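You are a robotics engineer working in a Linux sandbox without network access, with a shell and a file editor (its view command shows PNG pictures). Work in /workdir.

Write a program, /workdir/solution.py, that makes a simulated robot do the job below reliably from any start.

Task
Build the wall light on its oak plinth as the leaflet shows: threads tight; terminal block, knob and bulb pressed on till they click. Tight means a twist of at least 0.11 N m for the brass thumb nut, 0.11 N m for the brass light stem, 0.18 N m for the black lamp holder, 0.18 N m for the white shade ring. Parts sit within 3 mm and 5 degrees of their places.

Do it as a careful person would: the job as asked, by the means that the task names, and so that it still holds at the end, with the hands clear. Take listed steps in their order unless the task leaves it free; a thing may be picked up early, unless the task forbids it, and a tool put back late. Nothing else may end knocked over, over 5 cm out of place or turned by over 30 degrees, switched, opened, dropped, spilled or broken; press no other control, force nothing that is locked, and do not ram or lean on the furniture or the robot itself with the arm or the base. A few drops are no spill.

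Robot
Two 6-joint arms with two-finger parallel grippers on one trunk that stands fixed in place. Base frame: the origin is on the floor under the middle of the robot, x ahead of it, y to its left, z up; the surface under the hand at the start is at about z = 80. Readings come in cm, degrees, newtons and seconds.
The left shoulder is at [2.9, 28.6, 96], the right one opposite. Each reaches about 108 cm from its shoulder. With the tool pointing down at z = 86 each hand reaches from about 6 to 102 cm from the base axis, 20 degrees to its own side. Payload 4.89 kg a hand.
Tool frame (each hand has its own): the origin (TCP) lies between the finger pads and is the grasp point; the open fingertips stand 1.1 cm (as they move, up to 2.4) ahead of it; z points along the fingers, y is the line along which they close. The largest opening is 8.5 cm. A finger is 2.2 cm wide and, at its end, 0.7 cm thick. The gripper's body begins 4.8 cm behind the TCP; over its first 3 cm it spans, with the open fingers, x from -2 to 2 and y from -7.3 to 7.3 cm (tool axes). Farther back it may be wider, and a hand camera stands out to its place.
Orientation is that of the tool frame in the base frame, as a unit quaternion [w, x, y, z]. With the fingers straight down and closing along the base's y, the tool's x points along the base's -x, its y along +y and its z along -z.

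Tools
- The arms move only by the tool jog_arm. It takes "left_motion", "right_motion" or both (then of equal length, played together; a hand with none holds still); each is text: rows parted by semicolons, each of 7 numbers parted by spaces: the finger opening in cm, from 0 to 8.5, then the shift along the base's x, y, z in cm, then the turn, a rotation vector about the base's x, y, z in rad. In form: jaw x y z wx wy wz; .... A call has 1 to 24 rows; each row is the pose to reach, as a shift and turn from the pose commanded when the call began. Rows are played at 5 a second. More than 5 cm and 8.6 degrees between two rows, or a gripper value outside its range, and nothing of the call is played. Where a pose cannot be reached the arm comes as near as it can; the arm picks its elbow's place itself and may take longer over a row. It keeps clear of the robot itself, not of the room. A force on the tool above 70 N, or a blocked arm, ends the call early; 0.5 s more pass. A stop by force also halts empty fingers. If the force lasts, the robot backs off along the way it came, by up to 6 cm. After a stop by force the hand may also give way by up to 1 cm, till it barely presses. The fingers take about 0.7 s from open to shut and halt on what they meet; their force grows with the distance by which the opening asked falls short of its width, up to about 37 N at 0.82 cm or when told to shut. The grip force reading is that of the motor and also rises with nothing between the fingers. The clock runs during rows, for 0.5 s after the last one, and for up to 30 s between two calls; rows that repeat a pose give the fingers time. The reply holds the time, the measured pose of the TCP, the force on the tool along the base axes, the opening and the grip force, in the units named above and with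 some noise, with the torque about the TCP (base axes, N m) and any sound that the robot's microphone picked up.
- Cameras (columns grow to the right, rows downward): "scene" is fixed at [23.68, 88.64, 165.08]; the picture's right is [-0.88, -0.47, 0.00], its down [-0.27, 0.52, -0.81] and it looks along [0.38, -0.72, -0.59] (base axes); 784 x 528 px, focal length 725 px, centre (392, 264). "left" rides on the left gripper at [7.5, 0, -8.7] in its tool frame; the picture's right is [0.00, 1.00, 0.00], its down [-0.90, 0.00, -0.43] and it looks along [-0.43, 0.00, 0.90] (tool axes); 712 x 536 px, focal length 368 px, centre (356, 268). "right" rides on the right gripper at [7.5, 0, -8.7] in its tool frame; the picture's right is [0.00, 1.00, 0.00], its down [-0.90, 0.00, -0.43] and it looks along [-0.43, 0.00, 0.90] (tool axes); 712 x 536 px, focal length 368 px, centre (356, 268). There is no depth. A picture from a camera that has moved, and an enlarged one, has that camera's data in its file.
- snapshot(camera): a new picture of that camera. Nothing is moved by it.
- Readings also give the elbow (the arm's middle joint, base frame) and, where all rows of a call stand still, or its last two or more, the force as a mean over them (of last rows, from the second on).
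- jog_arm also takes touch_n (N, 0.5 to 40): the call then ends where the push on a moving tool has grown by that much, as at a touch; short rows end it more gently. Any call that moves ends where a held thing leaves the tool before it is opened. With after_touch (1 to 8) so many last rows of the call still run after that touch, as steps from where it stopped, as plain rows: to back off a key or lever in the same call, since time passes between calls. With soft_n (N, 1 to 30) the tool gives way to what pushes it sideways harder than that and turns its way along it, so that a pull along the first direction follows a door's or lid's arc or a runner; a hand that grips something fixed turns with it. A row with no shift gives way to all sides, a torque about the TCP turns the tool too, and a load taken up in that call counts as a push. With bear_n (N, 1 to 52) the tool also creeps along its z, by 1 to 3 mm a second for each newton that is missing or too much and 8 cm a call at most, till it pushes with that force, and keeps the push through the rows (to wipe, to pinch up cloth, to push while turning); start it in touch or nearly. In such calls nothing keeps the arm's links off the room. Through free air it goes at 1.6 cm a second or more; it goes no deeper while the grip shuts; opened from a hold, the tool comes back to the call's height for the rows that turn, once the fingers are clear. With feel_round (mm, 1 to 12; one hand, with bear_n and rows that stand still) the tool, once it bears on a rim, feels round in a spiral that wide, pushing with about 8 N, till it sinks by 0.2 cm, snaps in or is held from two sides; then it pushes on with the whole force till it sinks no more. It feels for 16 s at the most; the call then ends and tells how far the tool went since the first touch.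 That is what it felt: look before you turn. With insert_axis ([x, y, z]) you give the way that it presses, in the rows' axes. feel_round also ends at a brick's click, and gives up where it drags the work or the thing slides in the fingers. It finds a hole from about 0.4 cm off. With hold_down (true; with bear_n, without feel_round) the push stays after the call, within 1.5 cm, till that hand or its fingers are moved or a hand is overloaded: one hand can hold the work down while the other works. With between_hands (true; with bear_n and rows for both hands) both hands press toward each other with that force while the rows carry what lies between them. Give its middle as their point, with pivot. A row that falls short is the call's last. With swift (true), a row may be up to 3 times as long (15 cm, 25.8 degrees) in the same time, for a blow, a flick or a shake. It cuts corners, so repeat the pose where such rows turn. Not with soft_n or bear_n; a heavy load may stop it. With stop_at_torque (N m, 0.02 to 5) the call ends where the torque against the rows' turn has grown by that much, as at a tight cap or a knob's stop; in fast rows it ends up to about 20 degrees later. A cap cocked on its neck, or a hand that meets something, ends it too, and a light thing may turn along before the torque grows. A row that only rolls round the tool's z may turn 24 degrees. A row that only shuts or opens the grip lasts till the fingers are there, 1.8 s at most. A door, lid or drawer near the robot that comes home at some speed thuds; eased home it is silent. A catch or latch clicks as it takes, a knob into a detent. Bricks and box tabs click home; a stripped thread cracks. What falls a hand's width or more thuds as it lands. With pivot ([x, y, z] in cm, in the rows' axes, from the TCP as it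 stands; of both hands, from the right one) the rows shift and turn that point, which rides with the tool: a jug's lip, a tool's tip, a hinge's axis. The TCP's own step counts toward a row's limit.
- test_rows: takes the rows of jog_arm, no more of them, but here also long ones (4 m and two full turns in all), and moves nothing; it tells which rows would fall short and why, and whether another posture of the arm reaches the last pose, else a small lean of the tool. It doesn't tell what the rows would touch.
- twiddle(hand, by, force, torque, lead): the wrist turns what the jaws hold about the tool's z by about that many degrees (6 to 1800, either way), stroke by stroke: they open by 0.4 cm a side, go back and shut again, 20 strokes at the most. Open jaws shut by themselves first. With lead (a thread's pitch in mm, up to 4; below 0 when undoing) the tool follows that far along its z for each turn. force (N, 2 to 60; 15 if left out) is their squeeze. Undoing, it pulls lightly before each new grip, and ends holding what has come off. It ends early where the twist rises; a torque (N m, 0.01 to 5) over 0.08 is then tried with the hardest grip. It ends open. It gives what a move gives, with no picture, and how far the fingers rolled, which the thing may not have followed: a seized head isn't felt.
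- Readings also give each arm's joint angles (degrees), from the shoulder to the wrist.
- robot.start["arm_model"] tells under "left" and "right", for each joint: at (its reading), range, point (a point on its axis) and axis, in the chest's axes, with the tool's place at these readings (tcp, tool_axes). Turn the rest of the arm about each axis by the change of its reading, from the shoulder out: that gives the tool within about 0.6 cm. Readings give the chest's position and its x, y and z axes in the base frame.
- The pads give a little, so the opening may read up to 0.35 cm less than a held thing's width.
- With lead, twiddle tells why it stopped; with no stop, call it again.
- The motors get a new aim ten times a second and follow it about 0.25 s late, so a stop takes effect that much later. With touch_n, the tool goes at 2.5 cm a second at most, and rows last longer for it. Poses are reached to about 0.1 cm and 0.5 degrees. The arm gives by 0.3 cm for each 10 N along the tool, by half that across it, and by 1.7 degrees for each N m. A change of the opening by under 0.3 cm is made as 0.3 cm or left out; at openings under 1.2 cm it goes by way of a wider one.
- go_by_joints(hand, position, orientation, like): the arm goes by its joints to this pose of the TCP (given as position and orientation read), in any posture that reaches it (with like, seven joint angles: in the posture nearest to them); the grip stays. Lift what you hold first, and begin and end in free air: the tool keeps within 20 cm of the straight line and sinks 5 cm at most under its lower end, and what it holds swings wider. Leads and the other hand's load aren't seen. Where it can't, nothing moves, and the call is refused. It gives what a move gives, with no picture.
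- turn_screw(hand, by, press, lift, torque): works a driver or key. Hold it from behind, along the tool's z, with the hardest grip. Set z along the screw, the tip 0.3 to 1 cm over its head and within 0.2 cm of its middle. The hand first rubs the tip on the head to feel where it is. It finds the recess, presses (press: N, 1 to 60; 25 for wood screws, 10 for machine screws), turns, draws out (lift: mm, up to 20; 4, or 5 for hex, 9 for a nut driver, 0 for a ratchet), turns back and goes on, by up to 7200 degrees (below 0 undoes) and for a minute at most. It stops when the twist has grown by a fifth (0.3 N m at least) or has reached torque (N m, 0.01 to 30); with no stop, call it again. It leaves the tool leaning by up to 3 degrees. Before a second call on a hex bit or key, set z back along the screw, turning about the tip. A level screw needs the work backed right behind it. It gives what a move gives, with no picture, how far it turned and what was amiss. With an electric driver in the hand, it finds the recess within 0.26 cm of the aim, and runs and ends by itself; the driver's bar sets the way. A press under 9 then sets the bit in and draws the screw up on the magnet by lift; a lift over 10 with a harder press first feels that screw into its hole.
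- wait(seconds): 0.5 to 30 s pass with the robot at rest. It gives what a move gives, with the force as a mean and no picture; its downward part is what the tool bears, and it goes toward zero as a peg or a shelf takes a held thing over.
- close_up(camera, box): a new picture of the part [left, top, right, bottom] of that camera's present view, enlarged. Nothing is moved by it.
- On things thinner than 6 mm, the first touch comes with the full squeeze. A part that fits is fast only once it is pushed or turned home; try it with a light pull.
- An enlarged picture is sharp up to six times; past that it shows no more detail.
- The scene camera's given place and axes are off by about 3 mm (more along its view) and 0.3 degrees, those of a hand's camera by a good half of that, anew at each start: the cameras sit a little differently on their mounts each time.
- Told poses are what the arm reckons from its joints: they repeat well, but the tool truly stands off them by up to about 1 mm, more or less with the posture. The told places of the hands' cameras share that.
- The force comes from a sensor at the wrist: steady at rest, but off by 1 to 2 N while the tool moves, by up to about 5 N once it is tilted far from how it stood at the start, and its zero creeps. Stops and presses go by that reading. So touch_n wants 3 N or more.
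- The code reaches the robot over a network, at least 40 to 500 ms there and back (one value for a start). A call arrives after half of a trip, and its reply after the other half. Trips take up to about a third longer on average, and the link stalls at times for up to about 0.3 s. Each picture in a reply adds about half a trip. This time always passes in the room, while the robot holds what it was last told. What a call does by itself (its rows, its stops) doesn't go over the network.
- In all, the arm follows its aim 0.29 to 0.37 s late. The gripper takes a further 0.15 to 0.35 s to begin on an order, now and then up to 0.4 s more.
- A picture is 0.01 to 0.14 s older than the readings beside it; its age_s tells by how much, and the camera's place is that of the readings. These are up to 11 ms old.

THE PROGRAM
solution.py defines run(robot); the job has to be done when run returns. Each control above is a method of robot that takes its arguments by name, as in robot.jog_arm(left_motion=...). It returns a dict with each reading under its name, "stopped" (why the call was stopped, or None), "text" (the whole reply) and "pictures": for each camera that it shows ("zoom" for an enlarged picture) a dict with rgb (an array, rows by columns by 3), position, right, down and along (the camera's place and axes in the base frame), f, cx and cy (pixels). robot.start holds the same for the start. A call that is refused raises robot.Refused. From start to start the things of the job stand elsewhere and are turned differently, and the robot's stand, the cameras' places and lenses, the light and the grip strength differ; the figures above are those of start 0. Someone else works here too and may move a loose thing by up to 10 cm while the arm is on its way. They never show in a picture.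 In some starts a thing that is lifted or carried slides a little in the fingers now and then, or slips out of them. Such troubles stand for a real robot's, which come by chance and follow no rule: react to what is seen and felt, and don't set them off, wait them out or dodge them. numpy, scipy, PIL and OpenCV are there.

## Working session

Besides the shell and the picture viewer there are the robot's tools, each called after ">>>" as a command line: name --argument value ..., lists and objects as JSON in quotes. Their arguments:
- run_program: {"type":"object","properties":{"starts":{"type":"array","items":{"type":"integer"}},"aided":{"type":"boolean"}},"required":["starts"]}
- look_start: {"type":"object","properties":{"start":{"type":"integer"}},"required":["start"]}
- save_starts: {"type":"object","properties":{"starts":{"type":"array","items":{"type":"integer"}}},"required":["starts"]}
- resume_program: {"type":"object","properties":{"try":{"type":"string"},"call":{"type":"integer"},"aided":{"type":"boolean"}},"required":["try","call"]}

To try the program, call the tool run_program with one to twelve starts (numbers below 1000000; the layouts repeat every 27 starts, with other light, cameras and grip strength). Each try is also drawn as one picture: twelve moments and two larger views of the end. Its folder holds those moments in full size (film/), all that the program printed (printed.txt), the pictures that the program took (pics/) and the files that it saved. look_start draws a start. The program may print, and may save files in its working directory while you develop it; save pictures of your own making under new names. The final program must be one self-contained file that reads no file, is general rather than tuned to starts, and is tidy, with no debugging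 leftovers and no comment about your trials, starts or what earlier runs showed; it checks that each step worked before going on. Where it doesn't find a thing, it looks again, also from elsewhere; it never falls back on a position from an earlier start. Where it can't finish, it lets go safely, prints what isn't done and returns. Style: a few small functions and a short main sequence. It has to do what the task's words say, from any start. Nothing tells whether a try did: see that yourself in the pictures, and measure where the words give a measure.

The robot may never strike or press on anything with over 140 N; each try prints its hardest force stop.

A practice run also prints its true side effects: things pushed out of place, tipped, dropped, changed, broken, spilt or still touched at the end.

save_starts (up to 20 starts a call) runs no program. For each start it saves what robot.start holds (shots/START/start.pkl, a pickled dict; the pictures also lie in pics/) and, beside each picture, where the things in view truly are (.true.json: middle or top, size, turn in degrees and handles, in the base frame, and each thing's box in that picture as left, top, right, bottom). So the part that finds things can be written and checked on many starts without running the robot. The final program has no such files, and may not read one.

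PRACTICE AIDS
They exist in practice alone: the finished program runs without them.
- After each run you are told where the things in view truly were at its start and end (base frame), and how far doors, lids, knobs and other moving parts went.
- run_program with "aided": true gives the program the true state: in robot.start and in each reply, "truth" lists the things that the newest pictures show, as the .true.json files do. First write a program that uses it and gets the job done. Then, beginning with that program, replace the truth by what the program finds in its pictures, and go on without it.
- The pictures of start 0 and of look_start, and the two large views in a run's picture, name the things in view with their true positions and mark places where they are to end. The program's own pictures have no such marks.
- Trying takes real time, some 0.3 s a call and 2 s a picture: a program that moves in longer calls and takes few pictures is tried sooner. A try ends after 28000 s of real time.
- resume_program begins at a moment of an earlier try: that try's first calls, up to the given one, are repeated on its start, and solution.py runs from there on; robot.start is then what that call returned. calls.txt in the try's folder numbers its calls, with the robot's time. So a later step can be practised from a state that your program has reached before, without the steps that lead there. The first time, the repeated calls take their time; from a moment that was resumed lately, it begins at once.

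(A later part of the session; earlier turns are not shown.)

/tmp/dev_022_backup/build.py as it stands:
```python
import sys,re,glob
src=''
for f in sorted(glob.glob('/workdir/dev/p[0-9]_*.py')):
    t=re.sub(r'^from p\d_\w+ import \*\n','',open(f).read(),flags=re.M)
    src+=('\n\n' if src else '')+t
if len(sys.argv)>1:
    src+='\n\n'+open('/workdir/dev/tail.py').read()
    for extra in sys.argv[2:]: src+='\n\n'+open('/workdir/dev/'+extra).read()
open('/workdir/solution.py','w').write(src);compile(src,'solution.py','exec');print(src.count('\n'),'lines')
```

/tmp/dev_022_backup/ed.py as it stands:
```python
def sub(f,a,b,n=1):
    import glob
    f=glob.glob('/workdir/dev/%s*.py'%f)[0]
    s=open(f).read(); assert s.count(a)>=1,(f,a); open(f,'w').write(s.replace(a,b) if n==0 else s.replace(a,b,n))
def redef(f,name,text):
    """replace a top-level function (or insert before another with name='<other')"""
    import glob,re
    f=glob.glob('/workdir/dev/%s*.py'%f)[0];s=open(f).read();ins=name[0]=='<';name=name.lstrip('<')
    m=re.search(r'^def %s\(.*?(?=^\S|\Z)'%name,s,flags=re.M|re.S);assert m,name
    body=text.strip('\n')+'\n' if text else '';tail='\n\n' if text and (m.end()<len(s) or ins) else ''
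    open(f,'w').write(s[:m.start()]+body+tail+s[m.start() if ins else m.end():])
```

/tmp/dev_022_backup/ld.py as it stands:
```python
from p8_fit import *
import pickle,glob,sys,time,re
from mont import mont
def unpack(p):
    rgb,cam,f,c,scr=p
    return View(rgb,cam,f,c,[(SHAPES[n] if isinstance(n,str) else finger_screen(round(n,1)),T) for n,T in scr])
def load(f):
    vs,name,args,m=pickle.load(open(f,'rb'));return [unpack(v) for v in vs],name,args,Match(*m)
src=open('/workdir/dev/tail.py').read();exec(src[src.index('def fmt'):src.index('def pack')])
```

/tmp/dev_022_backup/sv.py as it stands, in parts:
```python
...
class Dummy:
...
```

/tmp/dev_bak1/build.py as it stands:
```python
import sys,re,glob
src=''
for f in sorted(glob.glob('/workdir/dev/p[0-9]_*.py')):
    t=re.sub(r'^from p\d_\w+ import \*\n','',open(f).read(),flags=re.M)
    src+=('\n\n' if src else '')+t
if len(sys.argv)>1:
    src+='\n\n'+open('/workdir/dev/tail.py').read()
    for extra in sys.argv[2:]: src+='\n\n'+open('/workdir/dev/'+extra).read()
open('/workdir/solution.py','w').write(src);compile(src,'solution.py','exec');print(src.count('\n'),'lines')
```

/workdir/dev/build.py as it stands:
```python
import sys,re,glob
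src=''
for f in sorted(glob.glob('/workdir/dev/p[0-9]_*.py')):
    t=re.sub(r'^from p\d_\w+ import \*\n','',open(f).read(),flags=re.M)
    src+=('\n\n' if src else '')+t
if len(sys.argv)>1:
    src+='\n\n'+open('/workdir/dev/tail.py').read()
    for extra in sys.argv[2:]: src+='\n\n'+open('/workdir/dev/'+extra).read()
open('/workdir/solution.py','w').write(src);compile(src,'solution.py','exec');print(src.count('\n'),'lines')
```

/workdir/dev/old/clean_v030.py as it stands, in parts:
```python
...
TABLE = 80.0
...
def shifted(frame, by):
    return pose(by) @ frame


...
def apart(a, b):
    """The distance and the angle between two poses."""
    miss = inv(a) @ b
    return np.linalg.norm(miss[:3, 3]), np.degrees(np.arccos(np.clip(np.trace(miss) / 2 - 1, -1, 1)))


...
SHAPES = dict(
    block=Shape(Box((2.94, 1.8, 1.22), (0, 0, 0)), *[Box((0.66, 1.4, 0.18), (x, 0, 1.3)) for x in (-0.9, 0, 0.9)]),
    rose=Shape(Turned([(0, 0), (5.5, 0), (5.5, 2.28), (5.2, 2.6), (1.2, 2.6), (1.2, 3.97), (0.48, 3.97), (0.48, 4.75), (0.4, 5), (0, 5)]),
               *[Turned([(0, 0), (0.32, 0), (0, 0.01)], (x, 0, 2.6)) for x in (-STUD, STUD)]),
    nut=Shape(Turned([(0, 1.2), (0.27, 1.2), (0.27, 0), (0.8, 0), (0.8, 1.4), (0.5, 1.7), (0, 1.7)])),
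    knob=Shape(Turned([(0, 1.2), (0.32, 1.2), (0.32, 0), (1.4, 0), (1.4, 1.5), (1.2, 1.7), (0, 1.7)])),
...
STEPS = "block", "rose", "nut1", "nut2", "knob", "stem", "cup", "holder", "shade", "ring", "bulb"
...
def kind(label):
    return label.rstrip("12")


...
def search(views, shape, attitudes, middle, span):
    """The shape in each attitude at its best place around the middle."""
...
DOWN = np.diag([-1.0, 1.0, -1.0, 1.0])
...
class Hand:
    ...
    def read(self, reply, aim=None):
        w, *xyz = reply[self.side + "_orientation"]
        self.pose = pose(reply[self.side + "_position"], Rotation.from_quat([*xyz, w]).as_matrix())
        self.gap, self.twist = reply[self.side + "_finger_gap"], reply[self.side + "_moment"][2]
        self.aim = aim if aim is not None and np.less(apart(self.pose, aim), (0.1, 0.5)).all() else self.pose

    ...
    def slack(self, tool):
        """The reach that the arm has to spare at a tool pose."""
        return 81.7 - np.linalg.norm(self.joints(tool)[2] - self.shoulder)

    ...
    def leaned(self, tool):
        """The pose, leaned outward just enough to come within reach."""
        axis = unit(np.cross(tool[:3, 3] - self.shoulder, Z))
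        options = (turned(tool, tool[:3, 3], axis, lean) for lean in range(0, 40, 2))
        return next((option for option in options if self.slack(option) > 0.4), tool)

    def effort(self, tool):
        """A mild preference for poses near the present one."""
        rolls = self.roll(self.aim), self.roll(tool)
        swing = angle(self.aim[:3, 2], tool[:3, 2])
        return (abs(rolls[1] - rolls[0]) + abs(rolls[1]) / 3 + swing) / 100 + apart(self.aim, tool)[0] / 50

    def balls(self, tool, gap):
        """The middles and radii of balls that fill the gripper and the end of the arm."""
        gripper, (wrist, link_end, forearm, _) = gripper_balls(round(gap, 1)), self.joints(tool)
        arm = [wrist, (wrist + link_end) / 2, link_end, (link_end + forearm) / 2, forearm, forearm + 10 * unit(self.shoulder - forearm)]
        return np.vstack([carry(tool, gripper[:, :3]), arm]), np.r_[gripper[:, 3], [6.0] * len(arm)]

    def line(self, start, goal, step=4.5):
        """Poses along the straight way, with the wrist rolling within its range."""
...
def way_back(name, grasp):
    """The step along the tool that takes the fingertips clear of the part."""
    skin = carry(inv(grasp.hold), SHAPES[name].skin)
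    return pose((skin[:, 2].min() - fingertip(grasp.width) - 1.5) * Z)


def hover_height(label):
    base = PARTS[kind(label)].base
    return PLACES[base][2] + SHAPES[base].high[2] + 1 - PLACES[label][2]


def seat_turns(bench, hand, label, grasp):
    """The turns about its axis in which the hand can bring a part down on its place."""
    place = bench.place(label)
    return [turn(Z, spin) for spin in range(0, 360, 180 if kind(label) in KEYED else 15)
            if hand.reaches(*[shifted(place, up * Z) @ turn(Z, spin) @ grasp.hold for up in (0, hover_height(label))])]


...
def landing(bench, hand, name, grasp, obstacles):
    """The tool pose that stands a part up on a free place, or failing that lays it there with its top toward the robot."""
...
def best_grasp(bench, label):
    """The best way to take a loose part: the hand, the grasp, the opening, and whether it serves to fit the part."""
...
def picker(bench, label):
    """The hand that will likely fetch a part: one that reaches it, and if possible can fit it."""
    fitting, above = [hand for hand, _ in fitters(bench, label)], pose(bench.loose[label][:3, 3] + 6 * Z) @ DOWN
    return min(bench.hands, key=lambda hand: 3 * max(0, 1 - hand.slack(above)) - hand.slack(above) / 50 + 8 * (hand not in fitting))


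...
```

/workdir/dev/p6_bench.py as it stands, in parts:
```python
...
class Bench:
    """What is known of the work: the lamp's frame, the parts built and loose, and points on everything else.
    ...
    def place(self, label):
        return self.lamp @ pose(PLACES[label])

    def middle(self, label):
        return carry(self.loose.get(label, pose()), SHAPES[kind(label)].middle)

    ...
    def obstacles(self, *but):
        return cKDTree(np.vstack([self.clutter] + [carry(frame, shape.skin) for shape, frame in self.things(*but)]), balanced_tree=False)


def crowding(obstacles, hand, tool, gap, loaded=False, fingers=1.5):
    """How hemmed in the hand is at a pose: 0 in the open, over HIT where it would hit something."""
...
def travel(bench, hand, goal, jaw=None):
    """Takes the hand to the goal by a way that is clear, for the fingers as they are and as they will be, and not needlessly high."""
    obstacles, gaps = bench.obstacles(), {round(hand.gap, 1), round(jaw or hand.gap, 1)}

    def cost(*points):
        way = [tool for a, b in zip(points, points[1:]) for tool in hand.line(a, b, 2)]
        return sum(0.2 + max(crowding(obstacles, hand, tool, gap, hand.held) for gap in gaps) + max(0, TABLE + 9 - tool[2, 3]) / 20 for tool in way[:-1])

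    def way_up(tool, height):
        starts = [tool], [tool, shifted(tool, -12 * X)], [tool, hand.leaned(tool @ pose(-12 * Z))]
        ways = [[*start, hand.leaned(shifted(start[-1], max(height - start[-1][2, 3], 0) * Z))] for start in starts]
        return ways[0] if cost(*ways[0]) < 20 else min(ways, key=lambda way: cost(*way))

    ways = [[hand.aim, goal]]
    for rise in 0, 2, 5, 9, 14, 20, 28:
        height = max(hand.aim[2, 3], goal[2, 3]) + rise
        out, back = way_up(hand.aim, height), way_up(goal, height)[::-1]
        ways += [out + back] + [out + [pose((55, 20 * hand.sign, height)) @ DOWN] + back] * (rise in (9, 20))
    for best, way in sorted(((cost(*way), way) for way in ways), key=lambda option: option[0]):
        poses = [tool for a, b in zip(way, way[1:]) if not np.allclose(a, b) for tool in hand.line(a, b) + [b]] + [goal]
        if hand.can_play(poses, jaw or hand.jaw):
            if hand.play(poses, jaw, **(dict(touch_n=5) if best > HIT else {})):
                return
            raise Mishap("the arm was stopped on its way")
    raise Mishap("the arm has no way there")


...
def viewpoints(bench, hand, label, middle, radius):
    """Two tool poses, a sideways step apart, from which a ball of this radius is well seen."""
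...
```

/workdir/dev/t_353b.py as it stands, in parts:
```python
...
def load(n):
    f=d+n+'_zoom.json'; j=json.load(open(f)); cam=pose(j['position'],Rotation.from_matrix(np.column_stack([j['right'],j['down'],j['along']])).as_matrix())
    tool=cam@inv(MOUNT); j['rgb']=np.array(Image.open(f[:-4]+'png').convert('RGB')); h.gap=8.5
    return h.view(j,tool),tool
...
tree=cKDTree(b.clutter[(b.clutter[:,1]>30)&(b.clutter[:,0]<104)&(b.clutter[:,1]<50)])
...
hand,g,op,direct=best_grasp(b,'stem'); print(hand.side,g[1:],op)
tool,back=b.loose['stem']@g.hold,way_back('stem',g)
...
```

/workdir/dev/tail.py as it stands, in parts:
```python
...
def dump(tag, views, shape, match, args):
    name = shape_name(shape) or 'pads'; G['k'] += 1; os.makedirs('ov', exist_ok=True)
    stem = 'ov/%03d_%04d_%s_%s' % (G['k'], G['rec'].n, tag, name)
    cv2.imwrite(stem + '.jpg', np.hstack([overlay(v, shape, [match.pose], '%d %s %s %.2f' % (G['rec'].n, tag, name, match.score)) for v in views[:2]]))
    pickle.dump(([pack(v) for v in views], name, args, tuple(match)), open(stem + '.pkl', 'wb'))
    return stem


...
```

```bash
cd /workdir/dev; nproc
PYTHONPATH=.:$PYTHONPATH python3 - <<'EOF'
from ed import *
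sub('p6_','''    obstacles, gaps = bench.obstacles(), {round(hand.gap, 1), round(jaw or hand.gap, 1)}

    def cost(*points):
        way = [tool for a, b in zip(points, points[1:]) for tool in hand.line(a, b, 2)]
        return sum(0.2 + max(crowding(obstacles, hand, tool, gap, hand.held) for gap in gaps) + max(0, TABLE + 9 - tool[2, 3]) / 20 for tool in way[:-1])
''','''    obstacles, clutter, gaps = bench.obstacles(), cKDTree(bench.clutter), {round(hand.gap, 1), round(jaw or hand.gap, 1)}

    def risk(tool):
        middles, radii = hand.balls(tool, max(gaps))
        berth = (clutter.query(middles, eps=0.03, distance_upper_bound=9)[0] - radii).min()
        low, close = max(0, TABLE + 9 - tool[2, 3]), np.clip(3 - berth, 0, 3)
        return max(crowding(obstacles, hand, tool, gap, hand.held) for gap in gaps) + low / 20 + 3 * close ** 2

    def cost(*points):
        way = [tool for a, b in zip(points, points[1:]) for tool in hand.line(a, b, 2)]
        return sum(0.2 + risk(tool) for tool in way[:-1])
''')
EOF
python3 -c "
import numpy as np
from scipy.spatial import cKDTree
print(cKDTree(np.zeros((0,3))).query(np.ones((2,3)),eps=0.03,distance_upper_bound=9)[0])"
PYTHONPATH=.:$PYTHONPATH timeout 550 python3 t_353b.py 2>&1 | sed 's/array//g' | cut -c1-260 | sed -n '2,8p;13,14p'
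cat > t_berth.py <<'EOF'
from ld import *
from sv import Dummy
import p6_bench as P6, re as _re, multiprocessing as mp, time
old=_re.search(r'def travel.*?(?=\n\n\ndef )',open('old/v030/p6_bench.py').read(),_re.S).group(0)
ns=dict(vars(P6)); exec(old,ns); TR=dict(old=ns['travel'],new=P6.travel)
def one(f):
    lamp,built,loose,cl,*_=pickle.load(open(f,'rb'))
    if lamp is None: return []
    label=STEPS[len(built)]
    if label not in loose: return []
    b=Bench(Dummy()); b.lamp,b.built,b.loose,b.clutter=lamp,built,dict(loose),cl; tree=cKDTree(cl); out=[]
    def go(h,goal,jaw,note):
        res=[]; a=h.aim
        for k in TR:
            def play(poses,jaw=None,**o):
                way=[a]+poses; fine=[t for p,q in zip(way,way[1:]) for t in h.line(p,q,1.5)]; c=[9]
                for t in fine:
                    if min(apart(t,a)[0],apart(t,goal)[0])>6:
                        mid,rad=h.balls(t,h.gap); c.append((tree.query(mid,distance_upper_bound=15)[0]-rad).min())
                res.append((round(float(min(c)),1),len(poses),bool(o))); return True
            h.play=play; h.can_play=lambda poses,jaw:all(h.slack(t)>0 for t in poses); t0=time.time()
            try: TR[k](b,h,goal,jaw)
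            except Mishap: res.append((-9,0,False))
            res[-1]+=(time.time()-t0,)
        h.aim=h.pose=goal; out.append((f.split('/')[2],label,note,*res))
    try:
        for h in b.hands: h.aim=h.pose=h.rest
        h=picker(b,label); h.aim=h.pose=shifted(b.place(label),12*Z)@DOWN
        for t in viewpoints(b,h,label,b.middle(label),SHAPES[kind(label)].radius): go(h,t,8.5,'look')
        h,g,op,direct=best_grasp(b,label); tool,back=b.loose[label]@g.hold,way_back(kind(label),g)
        go(h,tool@back,op,'pick'); h.held,h.grasp,h.gap=label,g,g.width; b.loose.pop(label)
        h.aim=h.pose=h.leaned(shifted(tool@back,(1+tool[2,2])*Z))
        goal=shifted(b.place(label)@min(seat_turns(b,h,label,g),key=lambda s:h.effort(b.place(label)@s@g.hold))@g.hold,(hover_height(label)+2)*Z) if direct else shifted(landing(b,h,kind(label),g,b.obstacles()),2*Z)
        go(h,goal,None,'carry')
    except Mishap: pass
    return out
if __name__=='__main__':
    fs=sorted(glob.glob('../runs/029_start*/state*.pkl')+glob.glob('../runs/030_start*/state*.pkl'))
    with mp.Pool(4) as p: R=sum(p.map(one,fs,1),[])
    pickle.dump(R,open('/tmp/berth.pkl','wb'))
    ch=[r for r in R if r[3][:3]!=r[4][:3]]
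    print(len(R),'travels',len(ch),'changed; rows',sum(r[3][1] for r in R),sum(r[4][1] for r in R),'cpu %.0f %.0f'%(sum(r[3][3] for r in R),sum(r[4][3] for r in R)))
    for lim in 1,1.5,2,2.5: print('under',lim,sum(r[3][0]<lim for r in R),'->',sum(r[4][0]<lim for r in R))
    for r in sorted(R,key=lambda r:min(r[3][0],r[4][0]))[:16]: print(*r[:3],r[3][:3],r[4][:3])
EOF
OMP_NUM_THREADS=1 PYTHONPATH=.:$PYTHONPATH timeout 500 python3 t_berth.py 2>&1 | tail -24
```

```text
2
[inf inf]
play 28 {} corners [([ 81.,  30., 114.]), ([81., 30., 93.]), ([86., 37., 85.]), ([86., 37., 85.])]
    min (3.3, -8, ([85.5, 37. , 84.9]), 123, ([87.3, 39.7, 99.3]))
play 4 {} corners [([90., 34., 85.]), ([90., 34., 85.])]
    min (3.0, -8, ([87.3, 35.9, 84.9]), 122, ([89.2, 38.7, 97.1]))
left (6.67, 90, True) 8.27
play 41 {} corners [([86., 27., 94.]), ([ 86.,  27., 105.]), ([ 86.,  30., 105.]), ([86., 30., 92.]), ([90., 38., 84.]), ([90., 38., 84.])]
    min (1.7, -27, ([89.6, 37.8, 83.8]), -61, ([95.7, 35.9, 82. ]))
play 23 {} corners [([86., 30., 93.]), ([86., 30., 99.]), ([52., 13., 99.]), ([52., 13., 85.]), ([52., 13., 85.])]
    min (2.2, -27, ([89.4, 37.4, 84.6]), -61, ([95.7, 35.9, 82. ]))
956 travels 19 changed; rows 8403 8463 cpu 781 908
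under 1 49 -> 49
under 1.5 50 -> 49
under 2 53 -> 52
under 2.5 54 -> 53
029_start275 shade look (-9, 0, False) (-9, 0, False)
029_start275 ring look (-9, 0, False) (-9, 0, False)
029_start275 bulb look (-9, 0, False) (-9, 0, False)
029_start278 rose look (-9, 0, False) (-9, 0, False)
029_start278 nut1 look (-9, 0, False) (-9, 0, False)
029_start278 cup look (-9, 0, False) (-9, 0, False)
029_start278 holder carry (-9, 0, False) (-9, 0, False)
029_start278 shade carry (-9, 0, False) (-9, 0, False)
029_start280 bulb carry (-9, 0, False) (-9, 0, False)
029_start283 shade look (-9, 0, False) (-9, 0, False)
029_start283 bulb look (-9, 0, False) (-9, 0, False)
029_start285 shade look (-9, 0, False) (-9, 0, False)
029_start285 bulb look (-9, 0, False) (-9, 0, False)
029_start288 cup look (-9, 0, False) (-9, 0, False)
029_start288 holder look (-9, 0, False) (-9, 0, False)
029_start288 shade look (-9, 0, False) (-9, 0, False)
```

```bash
cd /workdir; md5sum solution.py dev/old/clean_v030.py; ls dev; wc -l solution.py; diff dev/p6_bench.py dev/old/v030/p6_bench.py
```

```text
5ae88d935b11e9652194c222812a7e78  solution.py
5ae88d935b11e9652194c222812a7e78  dev/old/clean_v030.py
__pycache__
base.py
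build.py
dbg.py
ed.py
ex.py
fix1.pkl
ld.py
lg.py
meas.py
mk_resume.py
mont.py
mount1.pkl
old
p1_geometry.py
p2_shapes.py
p3_vision.py
p4_hand.py
p5_find.py
p6_bench.py
p7_handle.py
p8_fit.py
plinths.json
rec.py
sc.py
sv.py
t1.py
t_353.py
t_353b.py
t_berth.py
t_bias.py
t_bias2.py
t_blk.py
t_bulb.py
t_cal.py
t_cand.py
t_cloud.py
t_clut.py
t_col.py
t_dist.py
t_drop0.py
t_drop1.py
t_drop2.py
t_drop3.py
t_drop4.py
t_drop5.py
t_ex.py
t_fing.py
t_fing2.py
t_fing3.py
t_fix.py
t_geo.py
t_geo2.py
t_geo3.py
t_geo4.py
t_id.py
t_id2.py
t_lamp.py
t_model.py
t_near.py
t_ortho.py
t_plan.py
t_plan2.py
t_rose.py
t_rub.py
t_scan.py
t_scene.py
t_scene2.py
t_settle.py
t_sight.py
t_sv.py
tail.py
tune.py
tune2.py
tw.py
x_drop.py
x_drop2.py
x_drop3.py
x_fold.py
x_look.py
x_res.py
1385 solution.py
78,84c78
<     obstacles, clutter, gaps = bench.obstacles(), cKDTree(bench.clutter), {round(hand.gap, 1), round(jaw or hand.gap, 1)}
< 
<     def risk(tool):
<         middles, radii = hand.balls(tool, max(gaps))
<         berth = (clutter.query(middles, eps=0.03, distance_upper_bound=9)[0] - radii).min()
<         low, close = max(0, TABLE + 9 - tool[2, 3]), np.clip(3 - berth, 0, 3)
<         return max(crowding(obstacles, hand, tool, gap, hand.held) for gap in gaps) + low / 20 + 3 * close ** 2
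---
>     obstacles, gaps = bench.obstacles(), {round(hand.gap, 1), round(jaw or hand.gap, 1)}
88c82
<         return sum(0.2 + risk(tool) for tool in way[:-1])
---
>         return sum(0.2 + max(crowding(obstacles, hand, tool, gap, hand.held) for gap in gaps) + max(0, TABLE + 9 - tool[2, 3]) / 20 for tool in way[:-1])
```

```bash
cd /workdir; python3 dev/build.py; md5sum solution.py; python3 -c "import ast;ast.parse(open('solution.py').read());print('ok')"; sed -n 1,330p solution.py
```

```text
1391 lines
813a3398e9bf59a559e8e04360ff2ea5  solution.py
ok
"""Builds the wall light on its oak plinth.

Lengths are in cm and angles in degrees. A pose is a 4 x 4 matrix; a part's own frame has
its origin in the middle of its foot and z along its axis.
"""
import contextlib
import functools
import itertools
from collections import namedtuple

import cv2
import numpy as np
from scipy import ndimage
from scipy.linalg import block_diag
from scipy.spatial import cKDTree
from scipy.spatial.transform import Rotation

TABLE = 80.0


class Mishap(Exception):
    """Something went wrong that a new attempt may mend."""


# ---------------------------------------------------------------- poses

X, Y, Z = np.eye(3)


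def unit(v):
    return v / np.maximum(np.linalg.norm(v, axis=-1, keepdims=True), 1e-9)


def pose(place=(0, 0, 0), axes=np.eye(3)):
    out = np.eye(4)
    out[:3, :3], out[:3, 3] = axes, place
    return out


def turn(axis, degrees):
    return pose(axes=Rotation.from_rotvec(np.multiply(axis, np.radians(degrees))).as_matrix())


def inv(frame):
    return np.linalg.inv(frame)


def carry(frame, points):
    return np.asarray(points, float) @ frame[:3, :3].T + frame[:3, 3]


def shifted(frame, by):
    return pose(by) @ frame


def turned(frame, about, axis, degrees):
    return pose(about) @ turn(axis, degrees) @ shifted(frame, -about)


def angle(a, b):
    return np.degrees(np.arccos(np.clip(unit(a) @ unit(b), -1, 1)))


def heading(v):
    return np.degrees(np.arctan2(v[1], v[0]))


def apart(a, b):
    """The distance and the angle between two poses."""
    miss = inv(a) @ b
    return np.linalg.norm(miss[:3, 3]), np.degrees(np.arccos(np.clip(np.trace(miss) / 2 - 1, -1, 1)))


# ---------------------------------------------------------------- shapes


def line_points(a, b):
    """Points along an edge, and the piece of it that each stands for."""
    count = int(np.clip(np.linalg.norm(b - a) / 0.12, 2, 30))
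    return a + (np.arange(count)[:, None] + 0.5) / count * (b - a), np.tile((b - a) / count, (count, 1))


def circle_points(centre, radius, normal=Z):
    count = int(np.clip(2 * np.pi * radius / 0.12, 16, 90))
    t = np.linspace(0, 2 * np.pi, count, endpoint=False)[:, None]
    u = unit(np.cross(normal, X if abs(normal[0]) < 0.9 else Y))
    v = np.cross(normal, u)
    return centre + radius * (np.cos(t) * u + np.sin(t) * v), (np.cos(t) * v - np.sin(t) * u) * 2 * np.pi * radius / count


class Turned:
    """A solid of revolution; its (radius, height) outline runs from the foot's middle to the top's."""

    def __init__(self, outline, at=(0, 0, 0)):
        self.outline, self.at = np.array(outline, float), np.array(at, float)
        radius, height = self.outline.max(0)
        self.low, self.high = self.at - [radius, radius, 0], self.at + [radius, radius, height]
        self.section = np.zeros((int(radius * 50) + 3, int(height * 50) + 3), np.uint8)
        cv2.fillPoly(self.section, [np.round(self.outline[:, ::-1] * 50 + [1, 0]).astype(np.int32)], 1)
        self.section = cv2.erode(self.section, np.ones((3, 3), np.uint8))
        self.rims = [circle_points(self.at + z * Z, r) for r, z in self.outline if r > 0]
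        self.skin = np.vstack([circle_points(self.at + z * Z, r)[0][::2] for a, b in zip(self.outline, self.outline[1:])
                               for r, z in np.linspace(a, b, 2 + int(np.linalg.norm(b - a) / 0.4))])

    def holds(self, points):
        p = points - self.at
        r = np.minimum(np.hypot(p[..., 0], p[..., 1]) * 50 + 0.5, self.section.shape[0] - 1)
        z = np.clip(p[..., 2] * 50 + 1.5, 0, self.section.shape[1] - 1)
        return self.section[r.astype(int), z.astype(int)] > 0

    def edges(self, eye):
        found, eye = list(self.rims), eye - self.at
        for (r0, z0), (r1, z1) in zip(self.outline, self.outline[1:]):
            if z1 - z0 > 0.15:
                cos = (r0 + (r1 - r0) / (z1 - z0) * (eye[2] - z0)) / max(np.hypot(*eye[:2]), 1e-6)
                for side in (-1, 1) if abs(cos) < 1 else ():
                    t = np.arctan2(eye[1], eye[0]) + side * np.arccos(cos)
                    out = np.array([np.cos(t), np.sin(t), 0])
                    found.append(line_points(self.at + r0 * out + z0 * Z, self.at + r1 * out + z1 * Z))
        return found


class Ball(Turned):
    def __init__(self, radius, centre):
        t = np.linspace(0, np.pi, 19)
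        super().__init__(radius * np.column_stack([np.sin(t), 1 - np.cos(t)]), centre - radius * Z)
        self.radius, self.centre = radius, centre

    def edges(self, eye):
        sine, normal = self.radius / np.linalg.norm(eye - self.centre), unit(eye - self.centre)
        return [circle_points(self.centre + self.radius * sine * normal, self.radius * np.sqrt(1 - sine ** 2), normal)]


class Box:
    def __init__(self, size, at):
        self.low, self.high = np.subtract(at, np.multiply(size, [0.5, 0.5, 0])), np.add(at, np.multiply(size, [0.5, 0.5, 1]))
        self.lines = [line_points(a, b) for a, b in itertools.combinations(corners(self), 2) if np.count_nonzero(a - b) == 1]

    @property
    def skin(self):
        grid = np.stack(np.meshgrid(*[np.linspace(a, b, 2 + int((b - a) / 0.4)) for a, b in zip(self.low, self.high)]), -1)
        return grid[~self.holds(grid)]

    def holds(self, points):
        return ((points > self.low + 0.02) & (points < self.high - 0.02)).all(-1)

    def edges(self, eye):
        return self.lines


class Marks:
    """Straight edges that hide nothing."""

    def __init__(self, ends):
        ends = np.array(ends, float)
        self.low, self.high, self.lines = ends.min((0, 1)), ends.max((0, 1)), [line_points(a, b) for a, b in ends]

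    def holds(self, points):
        return np.zeros(points.shape[:-1], bool)

    def edges(self, eye):
        return self.lines


class Shape:
    """A rigid group of solids; its middle is that of its ball if it has one."""

    def __init__(self, *solids):
        self.solids = solids
        self.low, self.high = np.min([s.low for s in solids], 0), np.max([s.high for s in solids], 0)
        self.middle = getattr(solids[-1], "centre", (self.low + self.high) / 2)
        self.size = np.linalg.norm(self.high - self.low) / 2

    def skin(self):
        return np.vstack([solid.skin for solid in self.solids])

    def radius(self):
        return np.linalg.norm(self.skin - self.middle, axis=1).max()

    def hides(self, points, eye):
        """Which of the points this shape screens from the eye."""
        hidden, rays = np.zeros(len(points), bool), unit(eye - points) + 1e-9
        for solid in self.solids:
            a, b = (solid.low - points) / rays, (solid.high - points) / rays
            near, far = np.maximum(np.minimum(a, b).max(1), 0.03), np.maximum(a, b).min(1)
            test = np.flatnonzero((far > near) & ~hidden)
            steps = near[test, None] + (far - near)[test, None] * np.linspace(0.01, 0.99, 48)
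            hidden[test] = solid.holds(points[test, None] + steps[..., None] * rays[test, None]).any(1)
        return hidden

    def edges(self, eye):
        """Points on the edges and outlines that the eye sees, and the pieces that they stand for."""
        points, pieces = map(np.vstack, zip(*[e for solid in self.solids for e in solid.edges(eye)]))
        seen = ~self.hides(points, eye)
        return points[seen], pieces[seen]


def corners(shape, margin=0.0):
    return np.array(list(itertools.product(*zip(shape.low - margin, shape.high + margin))))


# ---------------------------------------------------------------- the kit

STUD, DIMMER, BOARD_TOP, PLINTH_TOP = 3.6, -8.73, 0.9, 3.1
SIGNS = list(itertools.product((-1, 1), repeat=2))
STUDS = [Turned([(0, 0), (0.25, 0), (0.25, 3.68), (0.15, 3.78), (0, 3.78)], (x, 0, 0)) for x in (-STUD, STUD)]
SHAPES = dict(
    block=Shape(Box((2.94, 1.8, 1.22), (0, 0, 0)), *[Box((0.66, 1.4, 0.18), (x, 0, 1.3)) for x in (-0.9, 0, 0.9)]),
    rose=Shape(Turned([(0, 0), (5.5, 0), (5.5, 2.28), (5.2, 2.6), (1.2, 2.6), (1.2, 3.97), (0.48, 3.97), (0.48, 4.75), (0.4, 5), (0, 5)]),
               *[Turned([(0, 0), (0.32, 0), (0, 0.01)], (x, 0, 2.6)) for x in (-STUD, STUD)]),
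    nut=Shape(Turned([(0, 1.2), (0.27, 1.2), (0.27, 0), (0.8, 0), (0.8, 1.4), (0.5, 1.7), (0, 1.7)])),
    knob=Shape(Turned([(0, 1.2), (0.32, 1.2), (0.32, 0), (1.4, 0), (1.4, 1.5), (1.2, 1.7), (0, 1.7)])),
    stem=Shape(Turned([(0, 1.1), (0.53, 1.1), (0.53, 0.1), (0.63, 0), (0.89, 0), (0.89, 5.43), (0.8, 5.51), (0.43, 5.51),
                       (0.43, 6.67), (0, 6.67)])),
    cup=Shape(Turned([(0.55, 0), (2.2, 0.2), (2.2, 1.3), (2.09, 1.3), (2.09, 0.3), (0.55, 0.18)])),
    holder=Shape(Turned([(0, 1.1), (0.53, 1.1), (0.53, 0), (1.4, 0), (1.4, 2.2), (2, 2.2), (2, 2.5), (1.4, 2.5), (1.4, 4.2),
                         (1.25, 4.5), (0.91, 4.5), (0.8, 4.37), (0.8, 3.3), (0, 3.3)])),
    shade=Shape(Turned([(1.47, 0), (7.02, 1.38), (7.2, 3), (7.06, 3), (6.9, 1.47), (1.47, 0.08)])),
    ring=Shape(Turned([(1.45, 0), (2.1, 0), (2.1, 1.1), (2, 1.2), (1.45, 1.2)])),
    bulb=Shape(Turned([(0, 0), (0.64, 0), (0.76, 0.12), (0.76, 1.4), (1.1, 1.4), (1.1, 2.2), (0, 2.2)]), Ball(2.25, 4.15 * Z)),
    bracket=Shape(Box((8.8, 2.6, 0.15), (0, 0, 0)), *STUDS, *[Box((0.16, 1.8, 0.6), (x, 0, 0.15)) for x in (-1.66, 1.66)],
                  *[Box((1.0, 0.16, 0.45), (0, y, 0.15)) for y in (-1.06, 1.06)]),
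    shaft=Shape(Turned([(0, 0), (0.88, 0), (0.88, 0.3), (0.3, 0.3), (0.3, 1.4), (0.2, 1.5), (0, 1.5)])),
    plinth=Shape(Box((18, 13, 2.2), (-2.5, 0, -2.2)), Box((8.8, 2.6, 0.15), (0, 0, 0)),
                 *[Box((1, 4, 0.9), (9.6 * a - 2.5, 5.6 * b, -2.2)) for a, b in SIGNS],
                 *[Box((3, 1, 0.9), (7.6 * a - 2.5, 7.1 * b, -2.2)) for a, b in SIGNS]),
    board=Shape(Box((62, 28, 0.9), (-2.5, 0, -3.1))),
    stands=Shape(Box((3, 3, 1.1), (-22.7, 9.45, -2.2)), Box((1, 1, 1.1), (24.55, 3.5, -2.2))),
)

# The lamp's frame lies on the plinth's top under the stem, with x pointing away from the dimmer.
PLACES = dict(board=(0, 0, 0), stands=(0, 0, 0), plinth=(0, 0, 0), bracket=(0, 0, 0), shaft=(DIMMER, 0, 0), block=(0, 0, 0.15),
              rose=(0, 0, 0), nut1=(STUD, 0, 2.6), nut2=(-STUD, 0, 2.6), knob=(DIMMER, 0, 0.35), stem=(0, 0, 4.0), cup=(0, 0, 9.5),
              holder=(0, 0, 9.7), shade=(0, 0, 12.2), ring=(0, 0, 12.35), bulb=(0, 0, 12.95))
STEPS = "block", "rose", "nut1", "nut2", "knob", "stem", "cup", "holder", "shade", "ring", "bulb"

# width: between the fingers; tips: the fingertips' height over the foot in a grip from above;
# sides: their possible heights in a grip from the side, and depth: how far they then reach past the axis;
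# base: what the part goes on; entry, rest: the foot's height over its place where it meets the base, and where it stops unforced.
Part = namedtuple("Part", "width tips sides depth base entry rest clicks pitch torque", defaults=(False, 0, 0))
PARTS = dict(
    block=Part(1.8, 0.6, (1.15, 0.3), 0.4, "bracket", 0.6, 0.15, clicks=True),
    rose=Part(2.4, 2.8, (), 0, "bracket", 1.5, 0),
    nut=Part(1.6, 0.6, (1.25, 0.4), 0.2, "rose", 1.2, 0.45, pitch=0.08, torque=0.11),
    knob=Part(2.8, 0.5, (1.25, 0.4), 0.5, "shaft", 1.15, 0.15, clicks=True),
    stem=Part(1.8, 2.8, (4.3, 3.1, 1.8), 0.3, "rose", 1.0, 0.35, pitch=0.1, torque=0.11),
    cup=Part(4.4, 0.35, (1.1, 0.3), 0.5, "stem", 1.2, 0),
    holder=Part(2.8, 3.1, (3.8, 0.9), 0.4, "stem", 1.0, 0.4, pitch=0.1, torque=0.18),
    shade=Part(0.45, 1.7, (), 0, "holder", 2.0, 0),
    ring=Part(4.2, 0.35, (1.1, 0.1), 0.5, "holder", 1.85, 0.6, pitch=0.2, torque=0.18),
    bulb=Part(4.5, 3.0, (4.15,), 1.1, "holder", 1.25, 0.15, clicks=True),
)
KEYED = "block", "rose", "bracket", "plinth"
RIM_FLARE = 6.5


def kind(label):
    return label.rstrip("12")


# ---------------------------------------------------------------- fitting shapes to pictures

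Match = namedtuple("Match", "pose score length")


class View:
    """A picture, its camera's pose, and the shapes (with their poses) that may stand in the way."""

    def __init__(self, rgb, camera, f, centre, screens=()):
        self.rgb, self.camera, self.f, self.centre, self.screens = rgb, camera, f, np.asarray(centre), list(screens)
        self.eye, self.blurred = camera[:3, 3], {}

    def behind(self, screens):
        """The same view with more things in the way."""
        view = View(self.rgb, self.camera, self.f, self.centre, self.screens + screens)
        view.blurred = self.blurred
        return view

    def project(self, points):
        local = (points - self.eye) @ self.camera[:3, :3]
        depth = np.maximum(local[..., 2], 1e-3)
        return self.centre + self.f * local[..., :2] / depth[..., None], depth

    def shows(self, points):
        pixels, depth = self.project(points)
        seen = (depth > 1) & (pixels > 2).all(-1) & (pixels < np.subtract(self.rgb.shape[1::-1], 3)).all(-1)
        for shape, frame in self.screens:
            seen[seen] = ~shape.hides(carry(inv(frame), points[seen]), carry(inv(frame), self.eye))
        return seen

    def edges(self, shape, frame):
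        points, pieces = shape.edges(carry(inv(frame), self.eye))
        return carry(frame, points), pieces @ frame[:3, :3].T

    def sample(self, pixels, blur):
        """Brightness, redness and yellowness, on a log scale, at the pixels."""
        level = max(0, int(round(2 * np.log2(max(blur, 0.1) / 0.8))))
        if level not in self.blurred:
            r, g, b = np.log(cv2.GaussianBlur(self.rgb.astype(np.float32), (0, 0), 0.8 * 2 ** (level / 2)) + 20).transpose(2, 0, 1)
            self.blurred[level] = np.dstack([(r + g + b) / 3, r - g, (r + g) / 2 - b])
        return cv2.remap(self.blurred[level], pixels.astype(np.float32), None, cv2.INTER_LINEAR, borderMode=cv2.BORDER_REPLICATE)


def edge_offsets(view, shape, frame, reach):
    """For each seen edge point: how it moves with the pose, the picture's edges nearby, their strengths, and its length."""
    points, pieces = view.edges(shape, frame)
    seen = view.shows(points)
    if seen.sum() < 8:
        return np.zeros((0, 6)), np.zeros((0, 4)), np.zeros((0, 4)), np.zeros((0, 1))
    points, pieces = points[seen], pieces[seen]
    pixels, depth = view.project(points)
    across = np.cross(pieces, unit(points - view.eye))
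    length, across = np.linalg.norm(across, axis=1, keepdims=True), unit(across)
    way = unit((view.project(points + 0.1 * pieces)[0] - pixels)[:, ::-1] * [1, -1])
    scale = ((view.project(points + 0.01 * across)[0] - pixels) * way).sum(1) / 0.01
    step = max(reach / 12, 0.7 * np.median(depth) / view.f)
    offsets = np.arange(-14, 15) * step
    strip = view.sample(pixels[:, None] + (way * scale[:, None])[:, None] * offsets[:, None], 0.7 * step * np.median(abs(scale)))
    slope = np.linalg.norm(strip[:, 2:] - strip[:, :-2], axis=2)
    left, mid, right = slope[:, :-2], slope[:, 1:-1], slope[:, 2:]
    peaks = np.where((mid >= left) & (mid > right), mid, 0)
    places = offsets[2:-2] + step * np.clip(0.5 * (left - right) / np.minimum(left - 2 * mid + right, -1e-6), -0.5, 0.5)
    best = np.argsort(-peaks, axis=1)[:, :4]
    peaks, places = np.take_along_axis(peaks, best, 1), np.take_along_axis(places, best, 1)
    growth = np.hstack([across, np.cross(points - carry(frame, shape.middle), across)])
    return growth, places, peaks ** 2 / (peaks ** 2 + 0.06 ** 2) * (0.6 + 0.4 * peaks / (peaks[:, :1] + 1e-6)), length
```

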